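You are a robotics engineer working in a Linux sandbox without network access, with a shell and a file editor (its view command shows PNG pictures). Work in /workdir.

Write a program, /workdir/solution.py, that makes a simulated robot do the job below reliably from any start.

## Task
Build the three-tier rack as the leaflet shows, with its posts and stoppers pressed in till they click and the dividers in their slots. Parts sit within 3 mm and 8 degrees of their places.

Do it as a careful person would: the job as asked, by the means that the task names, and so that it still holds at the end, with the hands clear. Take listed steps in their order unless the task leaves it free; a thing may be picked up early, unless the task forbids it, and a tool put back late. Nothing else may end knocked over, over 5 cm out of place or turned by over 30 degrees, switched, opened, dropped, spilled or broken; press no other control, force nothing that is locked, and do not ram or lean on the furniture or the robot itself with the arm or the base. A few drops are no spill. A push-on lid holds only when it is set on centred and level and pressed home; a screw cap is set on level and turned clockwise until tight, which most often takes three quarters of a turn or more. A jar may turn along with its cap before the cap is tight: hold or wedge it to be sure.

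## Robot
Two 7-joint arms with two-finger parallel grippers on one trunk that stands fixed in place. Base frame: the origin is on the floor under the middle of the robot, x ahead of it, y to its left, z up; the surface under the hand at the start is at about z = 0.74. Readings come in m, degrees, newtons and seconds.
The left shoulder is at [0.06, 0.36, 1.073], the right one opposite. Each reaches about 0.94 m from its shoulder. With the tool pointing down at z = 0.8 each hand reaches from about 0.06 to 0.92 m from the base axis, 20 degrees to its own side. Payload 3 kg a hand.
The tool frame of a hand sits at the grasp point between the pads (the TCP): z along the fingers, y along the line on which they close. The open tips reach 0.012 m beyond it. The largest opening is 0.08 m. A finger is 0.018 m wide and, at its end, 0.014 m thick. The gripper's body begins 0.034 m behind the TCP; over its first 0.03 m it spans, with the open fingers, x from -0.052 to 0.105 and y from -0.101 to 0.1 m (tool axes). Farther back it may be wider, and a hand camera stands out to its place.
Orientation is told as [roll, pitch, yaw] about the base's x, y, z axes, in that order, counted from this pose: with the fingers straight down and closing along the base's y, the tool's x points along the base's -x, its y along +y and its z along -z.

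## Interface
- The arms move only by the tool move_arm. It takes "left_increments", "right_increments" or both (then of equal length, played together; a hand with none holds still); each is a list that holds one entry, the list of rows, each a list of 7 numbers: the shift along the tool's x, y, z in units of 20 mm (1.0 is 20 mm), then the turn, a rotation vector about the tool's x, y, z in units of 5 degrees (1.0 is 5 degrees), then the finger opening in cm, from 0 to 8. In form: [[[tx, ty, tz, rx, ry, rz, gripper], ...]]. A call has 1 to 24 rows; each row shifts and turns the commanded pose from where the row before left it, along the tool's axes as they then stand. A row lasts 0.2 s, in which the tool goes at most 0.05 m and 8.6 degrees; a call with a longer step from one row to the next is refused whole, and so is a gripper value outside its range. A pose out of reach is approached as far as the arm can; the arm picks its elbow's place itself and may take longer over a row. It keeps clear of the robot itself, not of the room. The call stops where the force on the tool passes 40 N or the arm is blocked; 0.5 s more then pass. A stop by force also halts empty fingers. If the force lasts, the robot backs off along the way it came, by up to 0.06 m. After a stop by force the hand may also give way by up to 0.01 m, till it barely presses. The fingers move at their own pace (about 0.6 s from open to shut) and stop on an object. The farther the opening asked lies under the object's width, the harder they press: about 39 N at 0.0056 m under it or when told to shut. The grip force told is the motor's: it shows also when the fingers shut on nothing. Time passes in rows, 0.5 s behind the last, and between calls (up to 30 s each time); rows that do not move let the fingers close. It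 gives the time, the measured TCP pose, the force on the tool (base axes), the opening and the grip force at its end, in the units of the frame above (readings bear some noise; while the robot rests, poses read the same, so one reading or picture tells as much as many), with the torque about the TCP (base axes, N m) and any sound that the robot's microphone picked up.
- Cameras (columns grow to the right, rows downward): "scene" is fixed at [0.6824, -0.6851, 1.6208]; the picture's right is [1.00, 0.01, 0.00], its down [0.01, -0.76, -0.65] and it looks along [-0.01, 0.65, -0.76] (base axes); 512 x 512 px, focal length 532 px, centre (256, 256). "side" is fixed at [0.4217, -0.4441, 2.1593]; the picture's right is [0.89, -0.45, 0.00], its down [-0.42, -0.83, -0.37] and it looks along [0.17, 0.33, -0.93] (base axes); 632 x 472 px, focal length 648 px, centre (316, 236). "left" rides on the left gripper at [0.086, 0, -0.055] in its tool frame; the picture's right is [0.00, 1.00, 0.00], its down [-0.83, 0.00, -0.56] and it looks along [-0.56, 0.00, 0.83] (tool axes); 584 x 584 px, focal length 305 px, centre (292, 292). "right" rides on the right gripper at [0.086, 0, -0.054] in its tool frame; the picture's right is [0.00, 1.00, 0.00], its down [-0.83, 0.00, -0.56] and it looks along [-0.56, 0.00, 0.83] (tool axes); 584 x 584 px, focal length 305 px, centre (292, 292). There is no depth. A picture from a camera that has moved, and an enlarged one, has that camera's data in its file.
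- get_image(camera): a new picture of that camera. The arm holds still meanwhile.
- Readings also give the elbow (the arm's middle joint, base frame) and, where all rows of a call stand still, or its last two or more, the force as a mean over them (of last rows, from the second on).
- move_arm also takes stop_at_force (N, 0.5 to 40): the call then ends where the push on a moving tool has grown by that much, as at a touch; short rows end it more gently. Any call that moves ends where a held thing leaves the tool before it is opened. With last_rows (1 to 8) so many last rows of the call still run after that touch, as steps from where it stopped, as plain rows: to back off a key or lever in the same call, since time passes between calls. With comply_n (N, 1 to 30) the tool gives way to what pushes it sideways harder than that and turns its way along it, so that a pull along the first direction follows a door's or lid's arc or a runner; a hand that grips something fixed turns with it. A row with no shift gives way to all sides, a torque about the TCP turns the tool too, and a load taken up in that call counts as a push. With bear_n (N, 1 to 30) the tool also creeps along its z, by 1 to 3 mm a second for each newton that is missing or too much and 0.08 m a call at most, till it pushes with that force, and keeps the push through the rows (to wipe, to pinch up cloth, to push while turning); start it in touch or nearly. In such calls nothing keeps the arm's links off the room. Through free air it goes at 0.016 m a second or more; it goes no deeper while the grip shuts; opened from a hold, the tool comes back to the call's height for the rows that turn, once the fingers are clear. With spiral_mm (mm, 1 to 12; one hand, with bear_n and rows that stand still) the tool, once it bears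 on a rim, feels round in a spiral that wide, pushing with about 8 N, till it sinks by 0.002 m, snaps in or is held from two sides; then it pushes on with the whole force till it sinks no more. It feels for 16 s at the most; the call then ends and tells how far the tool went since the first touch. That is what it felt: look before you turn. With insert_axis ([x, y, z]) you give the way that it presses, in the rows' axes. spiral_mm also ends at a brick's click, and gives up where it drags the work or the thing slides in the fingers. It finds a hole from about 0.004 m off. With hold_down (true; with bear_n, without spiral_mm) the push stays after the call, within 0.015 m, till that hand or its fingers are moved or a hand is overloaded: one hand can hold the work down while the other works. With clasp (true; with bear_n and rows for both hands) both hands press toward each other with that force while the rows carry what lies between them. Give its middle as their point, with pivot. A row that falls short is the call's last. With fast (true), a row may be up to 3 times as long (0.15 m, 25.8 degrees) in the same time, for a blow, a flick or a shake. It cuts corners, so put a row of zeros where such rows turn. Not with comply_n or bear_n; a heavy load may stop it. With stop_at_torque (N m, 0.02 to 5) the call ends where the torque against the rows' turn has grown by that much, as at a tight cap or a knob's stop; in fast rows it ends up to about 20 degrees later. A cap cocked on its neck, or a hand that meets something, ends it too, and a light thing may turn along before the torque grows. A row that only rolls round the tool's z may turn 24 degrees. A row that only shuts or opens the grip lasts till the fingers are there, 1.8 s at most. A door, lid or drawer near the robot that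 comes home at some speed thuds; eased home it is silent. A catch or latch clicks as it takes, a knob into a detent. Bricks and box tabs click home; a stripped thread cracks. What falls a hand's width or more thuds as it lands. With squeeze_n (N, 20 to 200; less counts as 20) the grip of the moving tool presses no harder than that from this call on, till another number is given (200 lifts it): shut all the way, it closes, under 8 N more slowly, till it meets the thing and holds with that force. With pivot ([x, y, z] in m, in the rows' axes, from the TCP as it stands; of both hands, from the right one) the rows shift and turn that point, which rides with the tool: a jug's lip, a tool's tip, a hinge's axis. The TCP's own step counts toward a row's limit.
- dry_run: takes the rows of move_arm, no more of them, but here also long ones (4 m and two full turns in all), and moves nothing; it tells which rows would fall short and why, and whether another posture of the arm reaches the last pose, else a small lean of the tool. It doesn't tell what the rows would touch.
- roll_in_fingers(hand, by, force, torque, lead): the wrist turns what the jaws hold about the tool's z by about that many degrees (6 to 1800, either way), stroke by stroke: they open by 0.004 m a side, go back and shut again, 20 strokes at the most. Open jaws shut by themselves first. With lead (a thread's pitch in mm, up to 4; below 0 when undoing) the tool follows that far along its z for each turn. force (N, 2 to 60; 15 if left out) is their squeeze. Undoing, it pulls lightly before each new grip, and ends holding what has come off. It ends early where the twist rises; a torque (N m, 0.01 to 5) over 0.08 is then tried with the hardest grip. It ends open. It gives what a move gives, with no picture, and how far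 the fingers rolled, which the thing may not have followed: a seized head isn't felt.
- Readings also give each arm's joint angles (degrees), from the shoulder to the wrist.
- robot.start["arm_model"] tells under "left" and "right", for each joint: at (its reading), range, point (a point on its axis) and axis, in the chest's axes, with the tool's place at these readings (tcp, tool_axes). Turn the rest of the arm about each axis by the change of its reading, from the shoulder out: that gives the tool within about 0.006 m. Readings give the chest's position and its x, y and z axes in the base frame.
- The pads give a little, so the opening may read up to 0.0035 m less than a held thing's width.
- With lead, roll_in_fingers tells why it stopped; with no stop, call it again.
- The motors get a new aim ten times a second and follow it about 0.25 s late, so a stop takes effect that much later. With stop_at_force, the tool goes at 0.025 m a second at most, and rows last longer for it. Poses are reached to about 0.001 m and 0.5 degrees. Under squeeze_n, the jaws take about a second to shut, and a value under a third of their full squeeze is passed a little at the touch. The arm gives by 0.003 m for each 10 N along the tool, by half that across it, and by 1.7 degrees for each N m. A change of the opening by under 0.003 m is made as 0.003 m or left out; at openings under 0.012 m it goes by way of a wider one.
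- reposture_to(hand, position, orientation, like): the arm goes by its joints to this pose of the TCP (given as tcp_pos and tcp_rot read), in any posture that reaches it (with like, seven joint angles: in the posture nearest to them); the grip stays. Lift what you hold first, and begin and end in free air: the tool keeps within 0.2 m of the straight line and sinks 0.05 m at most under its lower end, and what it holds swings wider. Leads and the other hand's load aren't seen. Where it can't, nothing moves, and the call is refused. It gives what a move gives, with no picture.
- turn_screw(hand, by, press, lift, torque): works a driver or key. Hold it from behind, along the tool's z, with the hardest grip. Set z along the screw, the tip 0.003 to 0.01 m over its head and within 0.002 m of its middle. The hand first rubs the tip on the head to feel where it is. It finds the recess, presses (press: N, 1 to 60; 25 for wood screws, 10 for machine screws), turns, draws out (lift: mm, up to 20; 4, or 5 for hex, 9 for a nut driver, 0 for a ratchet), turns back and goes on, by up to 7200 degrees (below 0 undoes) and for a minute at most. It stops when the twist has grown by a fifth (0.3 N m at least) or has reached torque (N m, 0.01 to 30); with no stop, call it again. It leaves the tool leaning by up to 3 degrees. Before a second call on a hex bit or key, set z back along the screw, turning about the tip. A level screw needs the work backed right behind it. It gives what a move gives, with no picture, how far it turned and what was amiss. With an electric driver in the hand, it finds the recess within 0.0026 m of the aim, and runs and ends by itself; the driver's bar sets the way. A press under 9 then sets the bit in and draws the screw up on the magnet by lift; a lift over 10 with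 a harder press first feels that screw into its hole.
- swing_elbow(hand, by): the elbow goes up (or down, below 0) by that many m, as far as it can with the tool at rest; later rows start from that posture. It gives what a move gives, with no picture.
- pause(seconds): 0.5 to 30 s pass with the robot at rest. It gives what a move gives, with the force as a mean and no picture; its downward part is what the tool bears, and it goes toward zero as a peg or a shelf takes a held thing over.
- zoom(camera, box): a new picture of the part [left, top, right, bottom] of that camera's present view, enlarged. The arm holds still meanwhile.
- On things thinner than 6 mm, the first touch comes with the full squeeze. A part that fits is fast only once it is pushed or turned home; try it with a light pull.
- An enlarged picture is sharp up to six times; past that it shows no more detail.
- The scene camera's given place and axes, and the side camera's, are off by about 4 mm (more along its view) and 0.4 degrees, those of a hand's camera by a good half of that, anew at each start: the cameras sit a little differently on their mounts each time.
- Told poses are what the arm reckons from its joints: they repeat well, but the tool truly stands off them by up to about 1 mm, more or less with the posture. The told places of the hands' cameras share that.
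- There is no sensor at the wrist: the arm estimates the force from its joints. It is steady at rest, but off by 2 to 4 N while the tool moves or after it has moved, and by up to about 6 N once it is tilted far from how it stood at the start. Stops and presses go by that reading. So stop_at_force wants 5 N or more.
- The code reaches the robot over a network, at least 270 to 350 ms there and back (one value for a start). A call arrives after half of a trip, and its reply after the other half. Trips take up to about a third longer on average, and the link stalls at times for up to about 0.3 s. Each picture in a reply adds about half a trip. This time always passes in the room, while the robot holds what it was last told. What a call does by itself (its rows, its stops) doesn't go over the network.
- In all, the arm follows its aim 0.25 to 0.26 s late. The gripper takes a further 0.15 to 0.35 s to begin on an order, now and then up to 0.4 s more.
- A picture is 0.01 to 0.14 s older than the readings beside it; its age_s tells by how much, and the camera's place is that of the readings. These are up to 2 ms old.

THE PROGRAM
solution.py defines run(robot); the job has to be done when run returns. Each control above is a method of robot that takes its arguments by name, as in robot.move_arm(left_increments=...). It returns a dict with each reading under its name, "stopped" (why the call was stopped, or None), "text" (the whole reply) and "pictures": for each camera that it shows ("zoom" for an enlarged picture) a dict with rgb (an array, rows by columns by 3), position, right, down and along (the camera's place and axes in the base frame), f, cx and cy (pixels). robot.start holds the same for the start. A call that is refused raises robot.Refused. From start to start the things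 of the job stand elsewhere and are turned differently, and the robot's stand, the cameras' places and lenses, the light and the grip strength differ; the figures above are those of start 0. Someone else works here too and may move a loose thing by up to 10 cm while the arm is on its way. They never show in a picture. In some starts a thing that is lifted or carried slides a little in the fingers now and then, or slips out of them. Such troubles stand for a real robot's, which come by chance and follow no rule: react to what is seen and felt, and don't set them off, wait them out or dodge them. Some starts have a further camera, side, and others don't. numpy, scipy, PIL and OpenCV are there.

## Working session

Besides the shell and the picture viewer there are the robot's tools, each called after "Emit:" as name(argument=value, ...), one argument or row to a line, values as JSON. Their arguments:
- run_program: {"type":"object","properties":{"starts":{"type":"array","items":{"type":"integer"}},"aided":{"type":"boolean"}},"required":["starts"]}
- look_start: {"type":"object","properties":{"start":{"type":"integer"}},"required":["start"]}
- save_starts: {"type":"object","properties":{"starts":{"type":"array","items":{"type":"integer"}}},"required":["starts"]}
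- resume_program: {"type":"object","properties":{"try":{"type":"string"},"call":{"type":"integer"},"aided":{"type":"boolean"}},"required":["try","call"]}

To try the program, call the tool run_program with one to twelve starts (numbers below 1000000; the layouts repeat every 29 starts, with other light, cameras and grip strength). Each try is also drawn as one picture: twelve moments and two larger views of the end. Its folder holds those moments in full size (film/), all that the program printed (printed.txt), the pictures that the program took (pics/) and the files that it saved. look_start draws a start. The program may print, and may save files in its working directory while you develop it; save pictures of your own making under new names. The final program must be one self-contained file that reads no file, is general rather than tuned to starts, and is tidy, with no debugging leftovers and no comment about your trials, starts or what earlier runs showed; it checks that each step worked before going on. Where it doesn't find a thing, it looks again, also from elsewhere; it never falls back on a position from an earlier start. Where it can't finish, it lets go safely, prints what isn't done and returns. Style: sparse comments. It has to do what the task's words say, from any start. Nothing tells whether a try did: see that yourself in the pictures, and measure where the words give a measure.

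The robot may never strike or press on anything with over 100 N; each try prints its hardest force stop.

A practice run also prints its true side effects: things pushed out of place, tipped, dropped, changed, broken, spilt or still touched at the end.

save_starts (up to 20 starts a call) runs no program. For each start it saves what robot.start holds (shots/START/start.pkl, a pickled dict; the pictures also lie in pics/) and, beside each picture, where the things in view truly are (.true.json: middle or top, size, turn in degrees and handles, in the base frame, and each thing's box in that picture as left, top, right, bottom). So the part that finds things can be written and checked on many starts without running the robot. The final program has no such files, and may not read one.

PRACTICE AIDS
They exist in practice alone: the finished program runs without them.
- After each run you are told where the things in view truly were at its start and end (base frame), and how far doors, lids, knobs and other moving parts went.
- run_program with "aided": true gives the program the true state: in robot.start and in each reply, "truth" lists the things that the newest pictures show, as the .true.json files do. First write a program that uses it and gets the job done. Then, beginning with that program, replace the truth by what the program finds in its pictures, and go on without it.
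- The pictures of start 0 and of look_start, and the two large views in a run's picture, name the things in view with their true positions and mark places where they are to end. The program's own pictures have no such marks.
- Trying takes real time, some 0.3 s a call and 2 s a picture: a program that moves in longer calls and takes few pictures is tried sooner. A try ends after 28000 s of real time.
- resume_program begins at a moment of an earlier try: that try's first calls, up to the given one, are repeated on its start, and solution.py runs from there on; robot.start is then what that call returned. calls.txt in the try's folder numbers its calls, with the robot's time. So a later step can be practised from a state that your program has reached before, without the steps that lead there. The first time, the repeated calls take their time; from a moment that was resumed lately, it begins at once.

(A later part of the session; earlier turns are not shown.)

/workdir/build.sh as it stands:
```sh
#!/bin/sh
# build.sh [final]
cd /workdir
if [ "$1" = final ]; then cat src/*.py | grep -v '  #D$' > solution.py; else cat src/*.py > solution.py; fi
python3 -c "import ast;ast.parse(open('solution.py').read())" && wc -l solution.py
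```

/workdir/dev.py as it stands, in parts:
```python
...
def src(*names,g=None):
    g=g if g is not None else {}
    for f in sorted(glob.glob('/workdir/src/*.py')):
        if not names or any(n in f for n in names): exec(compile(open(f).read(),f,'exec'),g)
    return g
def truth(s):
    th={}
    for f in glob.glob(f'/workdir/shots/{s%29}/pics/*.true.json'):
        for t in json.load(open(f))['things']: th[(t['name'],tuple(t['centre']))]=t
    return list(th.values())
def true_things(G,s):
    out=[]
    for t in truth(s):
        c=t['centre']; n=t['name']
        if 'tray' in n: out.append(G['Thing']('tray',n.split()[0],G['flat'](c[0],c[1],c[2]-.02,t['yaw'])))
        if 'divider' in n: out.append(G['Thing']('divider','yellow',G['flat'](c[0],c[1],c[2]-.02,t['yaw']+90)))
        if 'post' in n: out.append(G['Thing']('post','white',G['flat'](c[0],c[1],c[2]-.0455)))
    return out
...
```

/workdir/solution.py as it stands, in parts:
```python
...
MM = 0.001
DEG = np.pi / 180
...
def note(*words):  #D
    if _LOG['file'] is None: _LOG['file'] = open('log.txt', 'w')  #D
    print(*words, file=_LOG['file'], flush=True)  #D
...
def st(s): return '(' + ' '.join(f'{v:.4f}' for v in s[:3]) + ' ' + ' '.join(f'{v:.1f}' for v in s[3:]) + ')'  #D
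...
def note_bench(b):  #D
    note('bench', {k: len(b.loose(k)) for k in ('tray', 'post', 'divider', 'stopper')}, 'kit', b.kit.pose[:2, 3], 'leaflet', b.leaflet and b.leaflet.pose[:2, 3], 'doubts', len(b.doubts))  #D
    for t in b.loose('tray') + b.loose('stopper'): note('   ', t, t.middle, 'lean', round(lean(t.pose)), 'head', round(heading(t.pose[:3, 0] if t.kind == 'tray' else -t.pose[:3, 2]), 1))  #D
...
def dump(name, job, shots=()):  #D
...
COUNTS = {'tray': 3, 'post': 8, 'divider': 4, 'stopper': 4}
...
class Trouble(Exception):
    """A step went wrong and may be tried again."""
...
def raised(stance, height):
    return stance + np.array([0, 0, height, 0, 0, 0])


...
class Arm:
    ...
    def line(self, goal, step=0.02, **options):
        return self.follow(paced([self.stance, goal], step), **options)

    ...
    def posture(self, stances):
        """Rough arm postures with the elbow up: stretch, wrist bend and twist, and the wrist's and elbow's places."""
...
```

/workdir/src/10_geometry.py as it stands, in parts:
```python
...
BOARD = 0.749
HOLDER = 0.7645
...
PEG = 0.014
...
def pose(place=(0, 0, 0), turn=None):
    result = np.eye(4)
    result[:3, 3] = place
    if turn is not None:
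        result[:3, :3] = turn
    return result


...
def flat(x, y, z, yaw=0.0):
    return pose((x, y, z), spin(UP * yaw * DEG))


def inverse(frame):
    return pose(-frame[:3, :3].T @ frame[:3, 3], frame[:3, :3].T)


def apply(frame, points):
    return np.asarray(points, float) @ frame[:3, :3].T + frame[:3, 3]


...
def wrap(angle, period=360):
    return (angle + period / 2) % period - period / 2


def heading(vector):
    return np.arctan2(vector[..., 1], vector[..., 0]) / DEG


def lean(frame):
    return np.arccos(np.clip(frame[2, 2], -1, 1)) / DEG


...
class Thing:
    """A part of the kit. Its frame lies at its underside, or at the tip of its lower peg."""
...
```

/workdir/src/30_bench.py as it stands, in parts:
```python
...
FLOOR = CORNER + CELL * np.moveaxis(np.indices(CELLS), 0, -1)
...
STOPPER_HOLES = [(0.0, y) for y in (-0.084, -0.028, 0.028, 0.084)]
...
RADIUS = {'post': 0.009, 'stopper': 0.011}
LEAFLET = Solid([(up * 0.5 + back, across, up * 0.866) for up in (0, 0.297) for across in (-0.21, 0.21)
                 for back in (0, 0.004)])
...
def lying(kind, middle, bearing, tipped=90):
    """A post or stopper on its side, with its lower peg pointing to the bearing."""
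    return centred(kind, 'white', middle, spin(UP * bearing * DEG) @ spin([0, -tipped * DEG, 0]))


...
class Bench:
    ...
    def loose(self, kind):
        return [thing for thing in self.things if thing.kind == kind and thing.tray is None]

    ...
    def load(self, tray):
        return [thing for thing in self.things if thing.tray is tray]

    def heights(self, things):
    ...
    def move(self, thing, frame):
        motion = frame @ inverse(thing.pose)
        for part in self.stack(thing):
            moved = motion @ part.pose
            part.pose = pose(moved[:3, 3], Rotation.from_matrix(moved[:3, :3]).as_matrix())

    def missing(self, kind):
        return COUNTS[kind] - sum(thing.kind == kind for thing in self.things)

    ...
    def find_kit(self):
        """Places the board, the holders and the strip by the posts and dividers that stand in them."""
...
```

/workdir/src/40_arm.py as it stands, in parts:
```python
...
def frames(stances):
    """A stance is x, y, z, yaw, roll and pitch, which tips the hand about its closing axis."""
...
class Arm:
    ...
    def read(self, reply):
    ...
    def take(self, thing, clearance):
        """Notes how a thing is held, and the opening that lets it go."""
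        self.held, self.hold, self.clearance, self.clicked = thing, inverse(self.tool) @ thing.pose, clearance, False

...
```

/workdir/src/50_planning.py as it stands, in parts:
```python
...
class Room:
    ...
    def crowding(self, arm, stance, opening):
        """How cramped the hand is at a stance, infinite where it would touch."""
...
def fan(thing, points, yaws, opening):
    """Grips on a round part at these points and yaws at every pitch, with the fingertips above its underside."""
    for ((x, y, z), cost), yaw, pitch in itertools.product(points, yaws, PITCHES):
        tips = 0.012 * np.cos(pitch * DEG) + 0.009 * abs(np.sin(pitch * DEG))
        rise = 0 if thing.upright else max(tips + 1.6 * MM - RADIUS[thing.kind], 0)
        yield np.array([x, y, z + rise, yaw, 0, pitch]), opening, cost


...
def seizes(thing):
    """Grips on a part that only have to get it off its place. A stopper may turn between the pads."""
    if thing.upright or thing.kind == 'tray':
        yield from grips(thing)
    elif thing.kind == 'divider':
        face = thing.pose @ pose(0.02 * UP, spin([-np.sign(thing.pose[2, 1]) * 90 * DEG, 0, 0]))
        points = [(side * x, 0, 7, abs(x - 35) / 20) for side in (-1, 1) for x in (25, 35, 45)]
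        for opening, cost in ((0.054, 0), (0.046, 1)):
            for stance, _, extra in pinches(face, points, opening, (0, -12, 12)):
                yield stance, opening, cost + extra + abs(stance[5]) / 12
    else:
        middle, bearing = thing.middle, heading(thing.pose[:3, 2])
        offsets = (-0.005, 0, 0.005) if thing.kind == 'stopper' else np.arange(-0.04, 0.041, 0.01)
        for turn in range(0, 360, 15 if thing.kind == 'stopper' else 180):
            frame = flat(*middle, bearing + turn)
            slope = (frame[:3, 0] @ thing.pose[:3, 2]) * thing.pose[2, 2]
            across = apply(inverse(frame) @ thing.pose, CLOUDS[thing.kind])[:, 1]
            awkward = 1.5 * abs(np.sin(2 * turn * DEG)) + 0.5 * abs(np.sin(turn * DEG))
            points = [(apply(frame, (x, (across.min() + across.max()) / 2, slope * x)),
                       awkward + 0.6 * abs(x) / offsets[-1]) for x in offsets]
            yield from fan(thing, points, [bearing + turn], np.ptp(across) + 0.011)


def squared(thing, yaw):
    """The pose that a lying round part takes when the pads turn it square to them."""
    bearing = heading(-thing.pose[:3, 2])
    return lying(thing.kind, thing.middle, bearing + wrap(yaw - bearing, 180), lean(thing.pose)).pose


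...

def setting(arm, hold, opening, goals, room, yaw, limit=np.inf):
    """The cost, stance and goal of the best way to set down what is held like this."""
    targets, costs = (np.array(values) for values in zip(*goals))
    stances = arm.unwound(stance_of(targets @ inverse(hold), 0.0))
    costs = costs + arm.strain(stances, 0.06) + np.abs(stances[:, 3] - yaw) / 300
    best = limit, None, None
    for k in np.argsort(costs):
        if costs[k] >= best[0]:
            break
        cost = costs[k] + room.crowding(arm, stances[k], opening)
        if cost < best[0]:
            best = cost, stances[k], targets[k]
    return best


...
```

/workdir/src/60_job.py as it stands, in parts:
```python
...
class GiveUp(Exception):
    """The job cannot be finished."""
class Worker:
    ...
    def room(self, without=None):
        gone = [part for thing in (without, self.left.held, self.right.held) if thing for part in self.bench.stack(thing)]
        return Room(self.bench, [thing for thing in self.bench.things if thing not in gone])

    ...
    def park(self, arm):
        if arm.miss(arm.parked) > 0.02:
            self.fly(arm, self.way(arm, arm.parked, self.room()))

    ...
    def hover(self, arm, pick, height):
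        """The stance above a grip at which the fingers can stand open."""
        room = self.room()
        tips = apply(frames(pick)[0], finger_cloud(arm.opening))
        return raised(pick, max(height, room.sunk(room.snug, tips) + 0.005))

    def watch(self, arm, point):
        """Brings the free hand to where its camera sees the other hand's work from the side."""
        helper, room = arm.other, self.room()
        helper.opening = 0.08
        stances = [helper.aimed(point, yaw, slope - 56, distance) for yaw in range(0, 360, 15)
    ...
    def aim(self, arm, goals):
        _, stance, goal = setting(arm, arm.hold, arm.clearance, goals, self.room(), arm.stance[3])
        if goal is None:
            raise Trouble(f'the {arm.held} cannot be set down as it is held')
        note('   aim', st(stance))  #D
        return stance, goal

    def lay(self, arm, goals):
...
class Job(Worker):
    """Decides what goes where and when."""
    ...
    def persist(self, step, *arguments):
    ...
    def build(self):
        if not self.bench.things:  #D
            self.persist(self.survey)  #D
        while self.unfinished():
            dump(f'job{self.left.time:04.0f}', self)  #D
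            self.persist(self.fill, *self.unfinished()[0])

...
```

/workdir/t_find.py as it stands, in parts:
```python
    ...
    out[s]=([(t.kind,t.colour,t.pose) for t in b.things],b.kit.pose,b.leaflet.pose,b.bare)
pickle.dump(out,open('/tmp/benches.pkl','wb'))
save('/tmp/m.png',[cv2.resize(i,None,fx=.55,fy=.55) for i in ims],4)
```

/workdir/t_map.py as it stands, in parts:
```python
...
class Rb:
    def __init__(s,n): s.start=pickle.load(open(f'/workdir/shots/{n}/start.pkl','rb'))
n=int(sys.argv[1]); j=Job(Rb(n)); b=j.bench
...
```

```bash
cd /workdir && sed -n 283,311p src/30_bench.py; ls /tmp/benches.pkl; cat > t_plan.py <<'EOF'
# planning only: teleports things
import sys,time,pickle,os
from dev import *
os.makedirs(f'/tmp/w{os.getpid()}',exist_ok=True); os.chdir(f'/tmp/w{os.getpid()}')
G=src(); G['dump']=lambda *a:None; globals().update(G)
class Rb:
    def __init__(s,n): s.start=pickle.load(open(f'/workdir/shots/{n}/start.pkl','rb'))
B=pickle.load(open('/tmp/benches.pkl','rb'))
class J(Job):
    def pick(s,p):
        a=p.arm; a.stance=p.pick; a.tool=frames(p.pick)[0]; s.p=p
        t=p.thing
        if t.kind in RADIUS and not t.upright and abs(wrap(p.pick[3]-heading(t.pose[:3,2]),180))<50: t.pose=squared(t,p.pick[3])
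        a.origin=t.pose; a.take(t,p.opening); a.width=0.004; return a
    def lay(s,a,goals): s.put(a,goals,None)
    def place(s,a,goals,tier): s.put(a,goals,tier)
    def put(s,a,goals,tier):
        p=s.p; stn,goal=s.aim(a,goals); a.held=None
        if p.thing.kind=='stopper' or not tier or p.cost>(3.5 if p.thing.kind=='post' else 2): s.out.append(f"{p.thing.kind[0]}{'' if tier else '*'}{p.arm.side[0].upper()}{p.cost:.1f}({p.pick[5]:.0f},{stn[5]:.0f})")
        else: s.out.append('.')
        s.bench.move(p.thing,goal); p.thing.tray=tier
    def survey(s): pass
    def travel(s,*a): pass
    def search(s,*a): pass
    def recover(s,*a): raise GiveUp('trouble')
def make(n):
    j=J(Rb(n)); b=j.bench; j.out=[]
    if n in B:
        th,kit,leaf,b.bare=B[n]; b.things=[Thing(*t) for t in th]; b.find_kit()
    else:
        b.things=true_things(G,n); b.find_kit(); leaf=b.kit.pose@flat(.345,0,-.009)
        loc=(FLOOR-b.kit.pose[:2,3])@b.kit.pose[:2,:2]; b.bare=(loc[...,0]>-.08)&(abs(loc[...,1])<.42)
        for t in truth(n):
            if 'stopper' in t['name'] and t['tilt']>45: b.things.append(lying('stopper',np.array(t['centre']),t['yaw']))
        for h in STOPPER_HOLES[:b.missing('stopper')]: b.things.append(Thing('stopper','white',b.kit.pose@flat(*h,HOLDER-PEG-BOARD)))
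    b.leaflet=Thing('tray','white',leaf); b.leaflet.solids=[LEAFLET]
    return j
if __name__=='__main__' or True:
  for n in map(int,sys.argv[1:]) if sys.argv[1:] else range(29):
    j=make(n); t0=time.time()
    try: j.build()
    except GiveUp as e: j.out.append('FAIL')
    print(n,'B' if n in B else '-',f'{time.time()-t0:.0f}s',*j.out,flush=True)
EOF
(timeout 500 python3 t_plan.py 23 4 13 17 > /tmp/p1.txt 2>&1 &) ; timeout 500 python3 t_plan.py 19 21 22 28; cat /tmp/p1.txt
```

```text
    def clumps(self, shots, colour):
        """Clumps of points close above the known surfaces that show this colour from all sides, the largest first."""
        top, floor = self.heights(self.things), FLOOR[::2, ::2]
        ceiling = cv2.dilate(top, np.ones((81, 81), np.uint8))[::2, ::2, None] + 0.05
        levels = np.arange(TABLE + CELL, ceiling.max(), 2 * CELL)
        local = (floor - self.kit.pose[:2, 3]) @ self.kit.pose[:2, :2]
        near = (np.abs(local[..., 0] - 0.13) < 0.27) & (np.abs(local[..., 1]) < 0.62)
        grid = near[..., None] & (levels > top[::2, ::2, None]) & (levels < ceiling)
        cells = np.argwhere(grid)
        points = np.column_stack([floor[cells[:, 0], cells[:, 1]], levels[cells[:, 2]]])
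        votes = np.zeros((len(points), 5))
        for shot in shots:
            pixels, depth = shot.project(points)
            seen = np.flatnonzero(shot.within(pixels) & (depth > 0.05))
            column, row = pixels[seen].astype(int).T
            sight = points[seen] - shot.pose[:3, 3]
            counts = np.linalg.norm(sight, axis=1) < shot.free_range(self.scene, colour)[row // 3, column // 3]
            alike = cv2.dilate(shot.likeness(colour), np.ones((3, 3), np.uint8))[row, column] > 0.4
            votes[seen] += counts[:, None] * np.column_stack([~alike, alike, alike[:, None] * unit(sight)])
            keep = votes[:, 0] <= len(shots) / 4
            cells, points, votes = cells[keep], points[keep], votes[keep]
        keep = (votes[:, 1] > 3.5 * votes[:, 0]) & (np.linalg.norm(votes[:, 2:], axis=1) < 0.98 * votes[:, 1])
        grid[:] = False
        grid[tuple(cells[keep].T)] = True
        labels = ndimage.label(ndimage.binary_dilation(grid))[0][tuple(cells[keep].T)]
        sizes = np.bincount(labels, minlength=1)
        return [points[keep][labels == k] for k in np.argsort(-sizes) if sizes[k] > 12]

/tmp/benches.pkl
19 B 57s . . . . . . . . . . . . . . sR2.7(0,-90) s*L1.0(0,-1) sL1.5(45,-45) s*R2.6(12,12) sR1.7(45,-45) s*L3.3(45,44) sL2.3(24,-66)
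21 B 42s s*L7.6(35,35) s*R3.9(35,35) s*R2.2(24,24) t*R2.7(0,0) . . . . . . . pR3.9(-35,-35) . . . tR2.0(-12,-12) . dR2.6(-12,-12) sR2.0(35,-55) sL2.3(12,-78) sR2.7(35,-55) s*L3.2(45,45) sL2.3(45,-45)
Trying again, as the white stopper cannot be set down as it is held.
22 B 22s t*R0.1(0,0) FAIL
28 B 43s s*R2.0(12,12) t*L1.4(-12,-12) . . . . pL3.6(-45,-45) . . . . . . . dR4.0(24,24) dR2.9(24,24) sR1.6(35,-55) sL3.7(0,90) s*L3.9(12,12) sL2.5(24,-66) s*L4.0(12,12) sR2.6(12,-78)
23 B 40s s*R0.7(12,12) . . . . . . . . . . . . . . sR1.7(35,-55) sL1.8(45,-47) sR3.0(0,-90) s*L3.6(45,44) sL2.3(24,-66)
4 B 40s s*R1.5(12,11) s*R2.5(0,1) t*R0.0(-0,-0) s*R9.2(35,36) . . . . . . . . . . . . . . sR1.6(35,-55) sR2.0(24,-66) sR3.0(24,-66) s*L2.6(12,12) sL1.9(45,-45)
13 B 51s s*R2.8(0,-0) t*R0.1(0,0) . . . . . . . . . . . . . dR2.7(-12,-12) sR1.4(35,-40) sR1.9(-24,66) sR2.6(35,-55) s*L3.5(-12,-11) sL1.9(45,-45)
Trying again, as no stopper can be brought to its place.
17 B 31s . . . . . . . . . . . . . . sR2.7(0,-90) s*R3.3(35,35) sR1.8(24,-66) FAIL
```

View /workdir/start0/pics/000_scene.png

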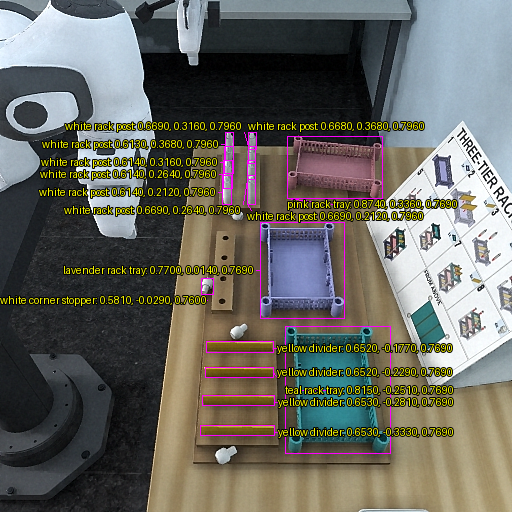

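```bash
cd /workdir && cat > t_dbg.py <<'EOF'
import sys
n=int(sys.argv[1]); sys.argv=sys.argv[:1]+['99']
src_=open('/workdir/t_plan.py').read().split("if __name__")[0]
exec(src_)
j=make(n); b=j.bench
print('kit',b.kit.pose[:2,3],heading(b.kit.pose[:3,0]))
for t in b.loose('tray')+b.loose('stopper'): print(t, apply(inverse(b.kit.pose),t.middle), round(lean(t.pose)), round(heading(t.pose[:3,0] if t.kind=='tray' else -t.pose[:3,2])))
def draw(name):
    top=b.heights(b.things); im=(np.clip((top-0.735)/0.08,0,1)*255).astype(np.uint8)[50:330,150:590][::-1,::-1]
    cv2.imwrite(f'/tmp/{name}.png',cv2.resize(im,None,fx=2,fy=2,interpolation=cv2.INTER_NEAREST))
draw('m0')
try: j.build()
except GiveUp as e: print('FAIL',e)
draw('m1')
cv2.imwrite(f'/tmp/m{n}.png',np.vstack([cv2.imread('/tmp/m0.png'),cv2.imread('/tmp/m1.png')]))
print(j.out); print(open('log.txt').read()[-2500:])
EOF
python3 t_dbg.py 22; python3 t_dbg.py 17
```

```text
kit [ 0.5899 -0.1502] -0.022973829809544096
lavender tray [0.1551 0.     0.02  ] 0 90
pink tray [0.193  0.2651 0.02  ] 0 90
teal tray [ 0.2382 -0.3251  0.0199] 0 8
white stopper [0.0001 0.0289 0.024 ] 0 104
white stopper [-0.0469  0.0385  0.0023] 105 19
white stopper [ 0.3335 -0.0499  0.0032] 72 -118
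white stopper [0.2979 0.0078 0.003 ] 74 3
Trying again, as the white stopper cannot be set down as it is held.
FAIL trouble
['t*R0.1(0,0)']
site 0.47 1 1.54 [ 0.7024 -0.1502]
relay stopper 168 [1.2, 1.2, 1.2, 1.4, 1.4, 1.4, 1.4, 1.5] None
   aim (0.6409 -0.1502 0.7790 90.0 0.0 0.0)
relay stopper 168 [1.2, 1.2, 1.2, 1.4, 1.4, 1.4, 1.4, 1.5] None
relay stopper 168 [1.2, 1.2, 1.2, 1.4, 1.4, 1.4, 1.4, 1.5] 4.4
TROUBLE the white stopper cannot be set down as it is held

kit [ 0.5973 -0.0533] 0.6426654175253503
lavender tray [0.106  0.0278 0.0214] 0 88
pink tray [0.2571 0.3261 0.0212] 0 6
teal tray [ 0.2431 -0.3329  0.0211] 0 15
white stopper [ 0.1549 -0.1741  0.0122] 90 -83
white stopper [-0.0116  0.1488  0.0123] 91 14
white stopper [0.2619 0.0359 0.0126] 91 -3
white stopper [0.2611 0.0774 0.0126] 90 76
Trying again, as no stopper can be brought to its place.
FAIL trouble
['.', '.', '.', '.', '.', '.', '.', '.', '.', '.', '.', '.', '.', '.', 'sR2.7(0,-90)', 's*R3.3(35,35)', 'sR1.8(24,-66)']
site 0.02 2 8.02 [ 0.703  -0.0243]
STEP divider lavender [0.7042 0.0067 0.7544]
   aim (0.7042 0.0067 0.7864 -2.3 -0.0 -0.0)
site 0.02 2 8.02 [ 0.703  -0.0243]
STEP divider lavender [ 0.7017 -0.0553  0.7544]
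   aim (0.7017 -0.0553 0.7864 -2.3 -0.0 -0.0)
site 0.02 2 8.02 [ 0.703  -0.0243]
STEP post lavender [0.7758 0.0719 0.7764]
   aim (0.7758 0.0719 0.8454 -77.3 0.0 0.0)
STEP post lavender [ 0.768  -0.126   0.7764]
   aim (0.7680 -0.1259 0.8454 42.7 0.0 -0.0)
STEP post lavender [0.6379 0.0773 0.7763]
   aim (0.6379 0.0773 0.8453 -62.3 -0.0 -0.0)
STEP post lavender [ 0.6301 -0.1205  0.7764]
   aim (0.6301 -0.1205 0.8454 -62.3 0.0 -0.0)
STEP tray lavender [ 0.7029 -0.0243  0.8554]
   aim (0.6414 -0.0219 0.8854 -92.3 0.0 -12.0)
STEP post pink [0.7758 0.0719 0.8814]
   aim (0.7757 0.0719 0.9504 -47.3 0.0 -12.0)
STEP post pink [ 0.7679 -0.1259  0.8814]
   aim (0.7679 -0.1259 0.9504 -47.3 -0.0 -35.0)
STEP post pink [0.6379 0.0774 0.8813]
   aim (0.6378 0.0774 0.9503 -47.3 0.0 0.0)
STEP post pink [ 0.63   -0.1205  0.8814]
   aim (0.6300 -0.1205 0.9504 -62.3 0.0 -12.0)
STEP tray pink [ 0.7029 -0.0243  0.9604]
   aim (0.6414 -0.0218 0.9904 87.7 -0.0 -12.0)
STEP divider teal [0.7041 0.0067 0.9644]
   aim (0.7041 0.0067 0.9964 -2.3 -0.0 -0.0)
STEP divider teal [ 0.7016 -0.0552  0.9644]
   aim (0.7016 -0.0552 0.9964 -2.3 -0.0 -0.0)
STEP stopper teal [0.7757 0.0719 0.9864]
   aim (0.7678 -0.1285 1.0104 87.7 -0.0 -90.3)
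STEP stopper teal [0.7757 0.0719 0.9864]
relay stopper 168 [1.1, 1.1, 1.2, 1.4, 1.4, 1.4, 1.4, 1.4] 3.3
   aim (0.5879 -0.3259 0.7820 -20.0 1.2 35.0)
   aim (0.6272 -0.1249 1.0104 57.7 -0.0 -66.0)
STEP stopper teal [0.7757 0.0719 0.9864]
TROUBLE no stopper can be brought to its place
```

View /tmp/m22.png

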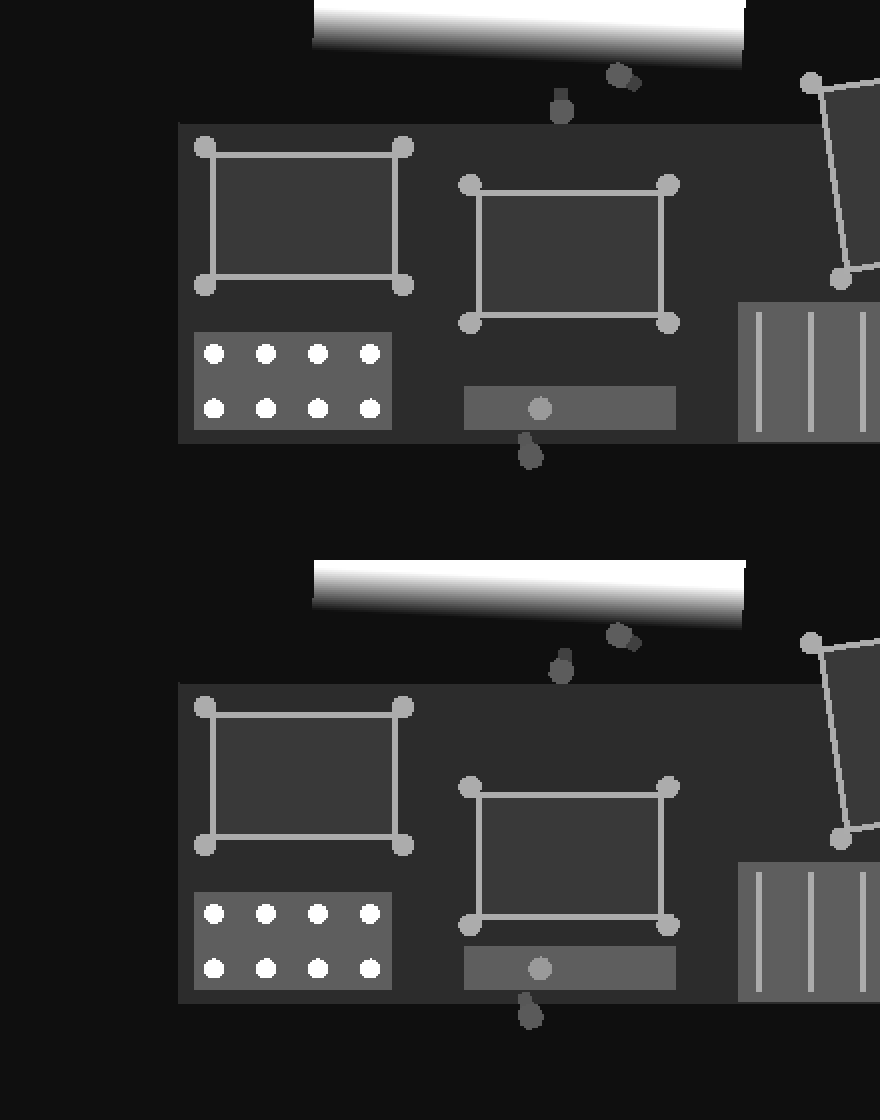

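View /tmp/m17.png

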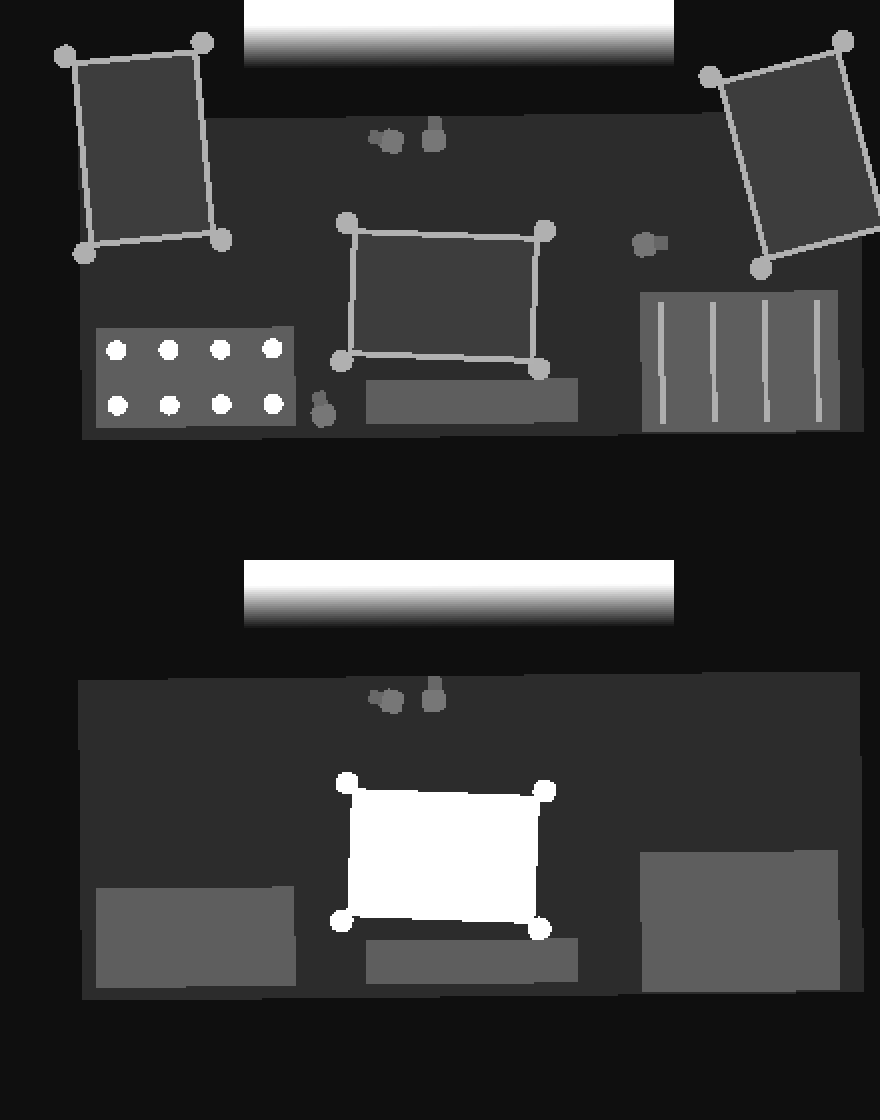

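```bash
cd /workdir && python3 - <<'EOF'
import re,glob,pickle
rows=[]
for f in glob.glob('runs/*/log.txt'):
    for l in open(f):
        m=re.search(r"q \[([^\]]*)\]",l)
        if m:
            q=[int(v) for v in m.group(1).split(',')]
            if q[3]<52: rows.append((q[3],f[5:16],l.strip()[:190]))
rows.sort()
print(len(rows))
for r in rows[:25]: print(*r)
print(sorted(pickle.load(open('/tmp/benches.pkl','rb'))))
EOF
cat probe5.py | head -50
```

```text
0
[4, 13, 17, 19, 21, 22, 23, 28]
import numpy as np
from scipy.spatial.transform import Rotation
DOWN=np.diag([-1.,1.,-1.])
def frame(q):
    T=np.eye(4); T[:3,:3]=Rotation.from_euler('ZXY',q[3:],degrees=True).as_matrix()@DOWN; T[:3,3]=q[:3]; return T
def stretch(q,sh):
    T=frame(q); z=T[:3,2]; d=sh-(T[:3,3]-0.207*z); h=d@z
    return np.hypot(np.linalg.norm(d-h*z)-0.088,h)
def rows(qs,g):
    out=[]
    for a,b in zip(qs,qs[1:]):
        D=np.linalg.inv(frame(a))@frame(b)
        out.append([*(D[:3,3]/0.02),*(Rotation.from_matrix(D[:3,:3]).as_rotvec(degrees=True)/5),g])
    return np.array(out).tolist()
def lerp(a,b,n): return [a+(b-a)*k/n for k in range(n+1)]
def steps(a,b): return max(1,int(np.ceil(max(np.linalg.norm(a[:3]-b[:3])/0.045,np.linalg.norm(a[3:]-b[3:])/8.2))))
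def run(robot):
    st=robot.start; q={}; SH={'left':np.array([.06,.36,1.073]),'right':np.array([.06,-.36,1.073])}
    for s in SH: q[s]=np.array([*st[s+'_tcp_pos'],0,0,0.])
    def both(t):
        n=max(steps(q[s],t[s]) for s in t); R={s:rows(lerp(q[s],t[s],n),8) for s in t}
        for i in range(0,n,24): o=robot.move_arm(**{s+'_increments':[R[s][i:i+24]] for s in t})
        q.update(t); print(o['stopped'],[(np.round(t[s],3),o[s+'_tcp_pos'],o[s+'_joint angles']) for s in t])
        for s in t: robot.get_image(camera=s)
    def aim(s,P,yaw,pitch,dist):
        a=np.array([0,0,0,yaw,0,pitch],float); R=frame(a)[:3,:3]
        a[:3]=np.array(P)-R@(np.array([.086,0,-.055])+dist*np.array([-.37,0,.93]))
        a[2]=max(a[2],0.94)
        while stretch(a,SH[s])>0.685: a[:2]-=0.005*(a[:2]-SH[s][:2])/np.linalg.norm(a[:2]-SH[s][:2])
        return a
    tr={t['name'].split()[0]:np.array(t['centre']) for t in st['truth'] if 'tray' in t['name']}
    both({'left':np.array([.56,.2,1.1,0,0,0]),'right':np.array([.56,-.26,1.1,0,0,0])})
    P={'left':tr['pink'],'right':tr['teal']}; sg={'left':-1,'right':1}
    for yaw,pitch,dist,back in((0,-15,.26,0.04),(90,0,.27,0.04),(170,25,.27,0.04)):
        both({s:aim(s,P[s]-[back,0,0],sg[s]*yaw,pitch,dist) for s in P})
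    both({'left':np.array([.45,.45,1.1,-90,0,0]),'right':aim('right',tr['lavender'],170,25,.33)})
    if abs(st['left_tcp_pos'][0]-0.5693)<1e-3:
        both({'left':np.array([.5,.4,1.05,0,0,0]),'right':np.array([.45,-.5,1.1,0,0,0])})
        first=True
        for z,yaw,pitch in((.85,-25,0),(.85,-25,-30),(.85,-25,-45),(1.01,-25,-45),(1.01,-25,-70),(1.01,-25,-90),(1.01,-70,-90),(1.01,-205,60),(1.01,-205,90),(.77,-205,45),(.77,40,45)):
            res=[]
            for lim in(.66,.69,.70,.71,.716):
                a=np.array([.5,.2,z,yaw,0,pitch]); d=np.array([np.cos(-.45),np.sin(-.45)]); a[:2]=SH['left'][:2]+d*.5
                while stretch(a,SH['left'])<lim: a[:2]+=0.001*d
                o=robot.dry_run(left_increments=[rows(lerp(q['left'],a,8),8)])
                if first: print(o); first=False
                res.append((lim,round(np.linalg.norm(a[:2]-SH['left'][:2]),3),o['text'][:200]))
            print(z,yaw,pitch); [print('   ',r) for r in res]
```

```bash
cd /workdir && python3 - <<'EOF'
import re
def sub(f,a,b,c=1):
    s=open(f).read(); assert s.count(a)>=1,(f,a); open(f,'w').write(s.replace(a,b) if c==0 else s.replace(a,b,c))
sub('src/50_planning.py','def setting(arm, hold, opening, goals, room, yaw, limit=np.inf):','def setting(arm, hold, opening, goals, room, yaw, limit=np.inf, slack=0.0):')
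sub('src/50_planning.py','cost = costs[k] + room.crowding(arm, stances[k], opening)','cost = costs[k] + room.crowding(arm, raised(stances[k], slack), opening)')
sub('src/60_job.py','''        _, stance, goal = setting(arm, arm.hold, arm.clearance, goals, self.room(), arm.stance[3])
        if goal is None:
            raise Trouble(f'the {arm.held} cannot be set down as it is held')
        note('   aim', st(stance))  #D
        return stance, goal
''','''        room = self.room()
        for slack in (0, 2 * MM, 5 * MM):
            _, stance, goal = setting(arm, arm.hold, arm.clearance, goals, room, arm.stance[3], slack=slack)
            if goal is not None:
                note('   aim', st(stance), slack)  #D
                return stance, goal
        raise Trouble(f'the {arm.held} cannot be set down as it is held')
''')
sub('src/50_planning.py','''            points = [(apply(frame, (x, (across.min() + across.max()) / 2, slope * x)),
                       awkward + 0.6 * abs(x) / offsets[-1]) for x in offsets]
            yield from fan(thing, points, [bearing + turn], np.ptp(across) + 0.011)
''','''            for play, cost in ((0.011, awkward), (0.005, awkward + 2)):
                points = [(apply(frame, (x, (across.min() + across.max()) / 2, slope * x)),
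                           cost + 0.6 * abs(x) / offsets[-1]) for x in offsets]
                yield from fan(thing, points, [bearing + turn], np.ptp(across) + play)
''')
EOF
./build.sh && cat >> solution.py <<'EOF'


def run(robot):
    job = Job(robot)
    try:
        job.persist(job.survey)
    except GiveUp as e:
        print(e)
    dump('survey', job)
    note_bench(job.bench)
    print({k: job.bench.missing(k) for k in COUNTS}, job.left.time)
    if abs(robot.start['left_tcp_pos'][0] - 0.5563) < 0.002 or abs(robot.start['left_tcp_pos'][0] - 0.5693) < 0.002:
        arm = job.right
        job.park(job.left); job.park(arm)
        for z, yaw, pitch in ((0.88, -12, -45), (0.88, -12, -30), (1.0, -12, -70)):
            for lim in (0.69, 0.70, 0.706, 0.711, 0.715, 0.718, 0.721, 0.70):
                a = np.array([0.5, -0.36, z, yaw, 0, pitch]); d = np.array([np.cos(yaw * DEG), np.sin(yaw * DEG)]); a[:2] = arm.shoulder[:2] + 0.6 * d
                while arm.posture(a)[0][0] < lim: a[:2] += 0.0005 * d
                note('LIM', lim)
                arm.line(a, 0.03); arm.line(a, 0.01)
EOF
```

```text
1937 solution.py
```

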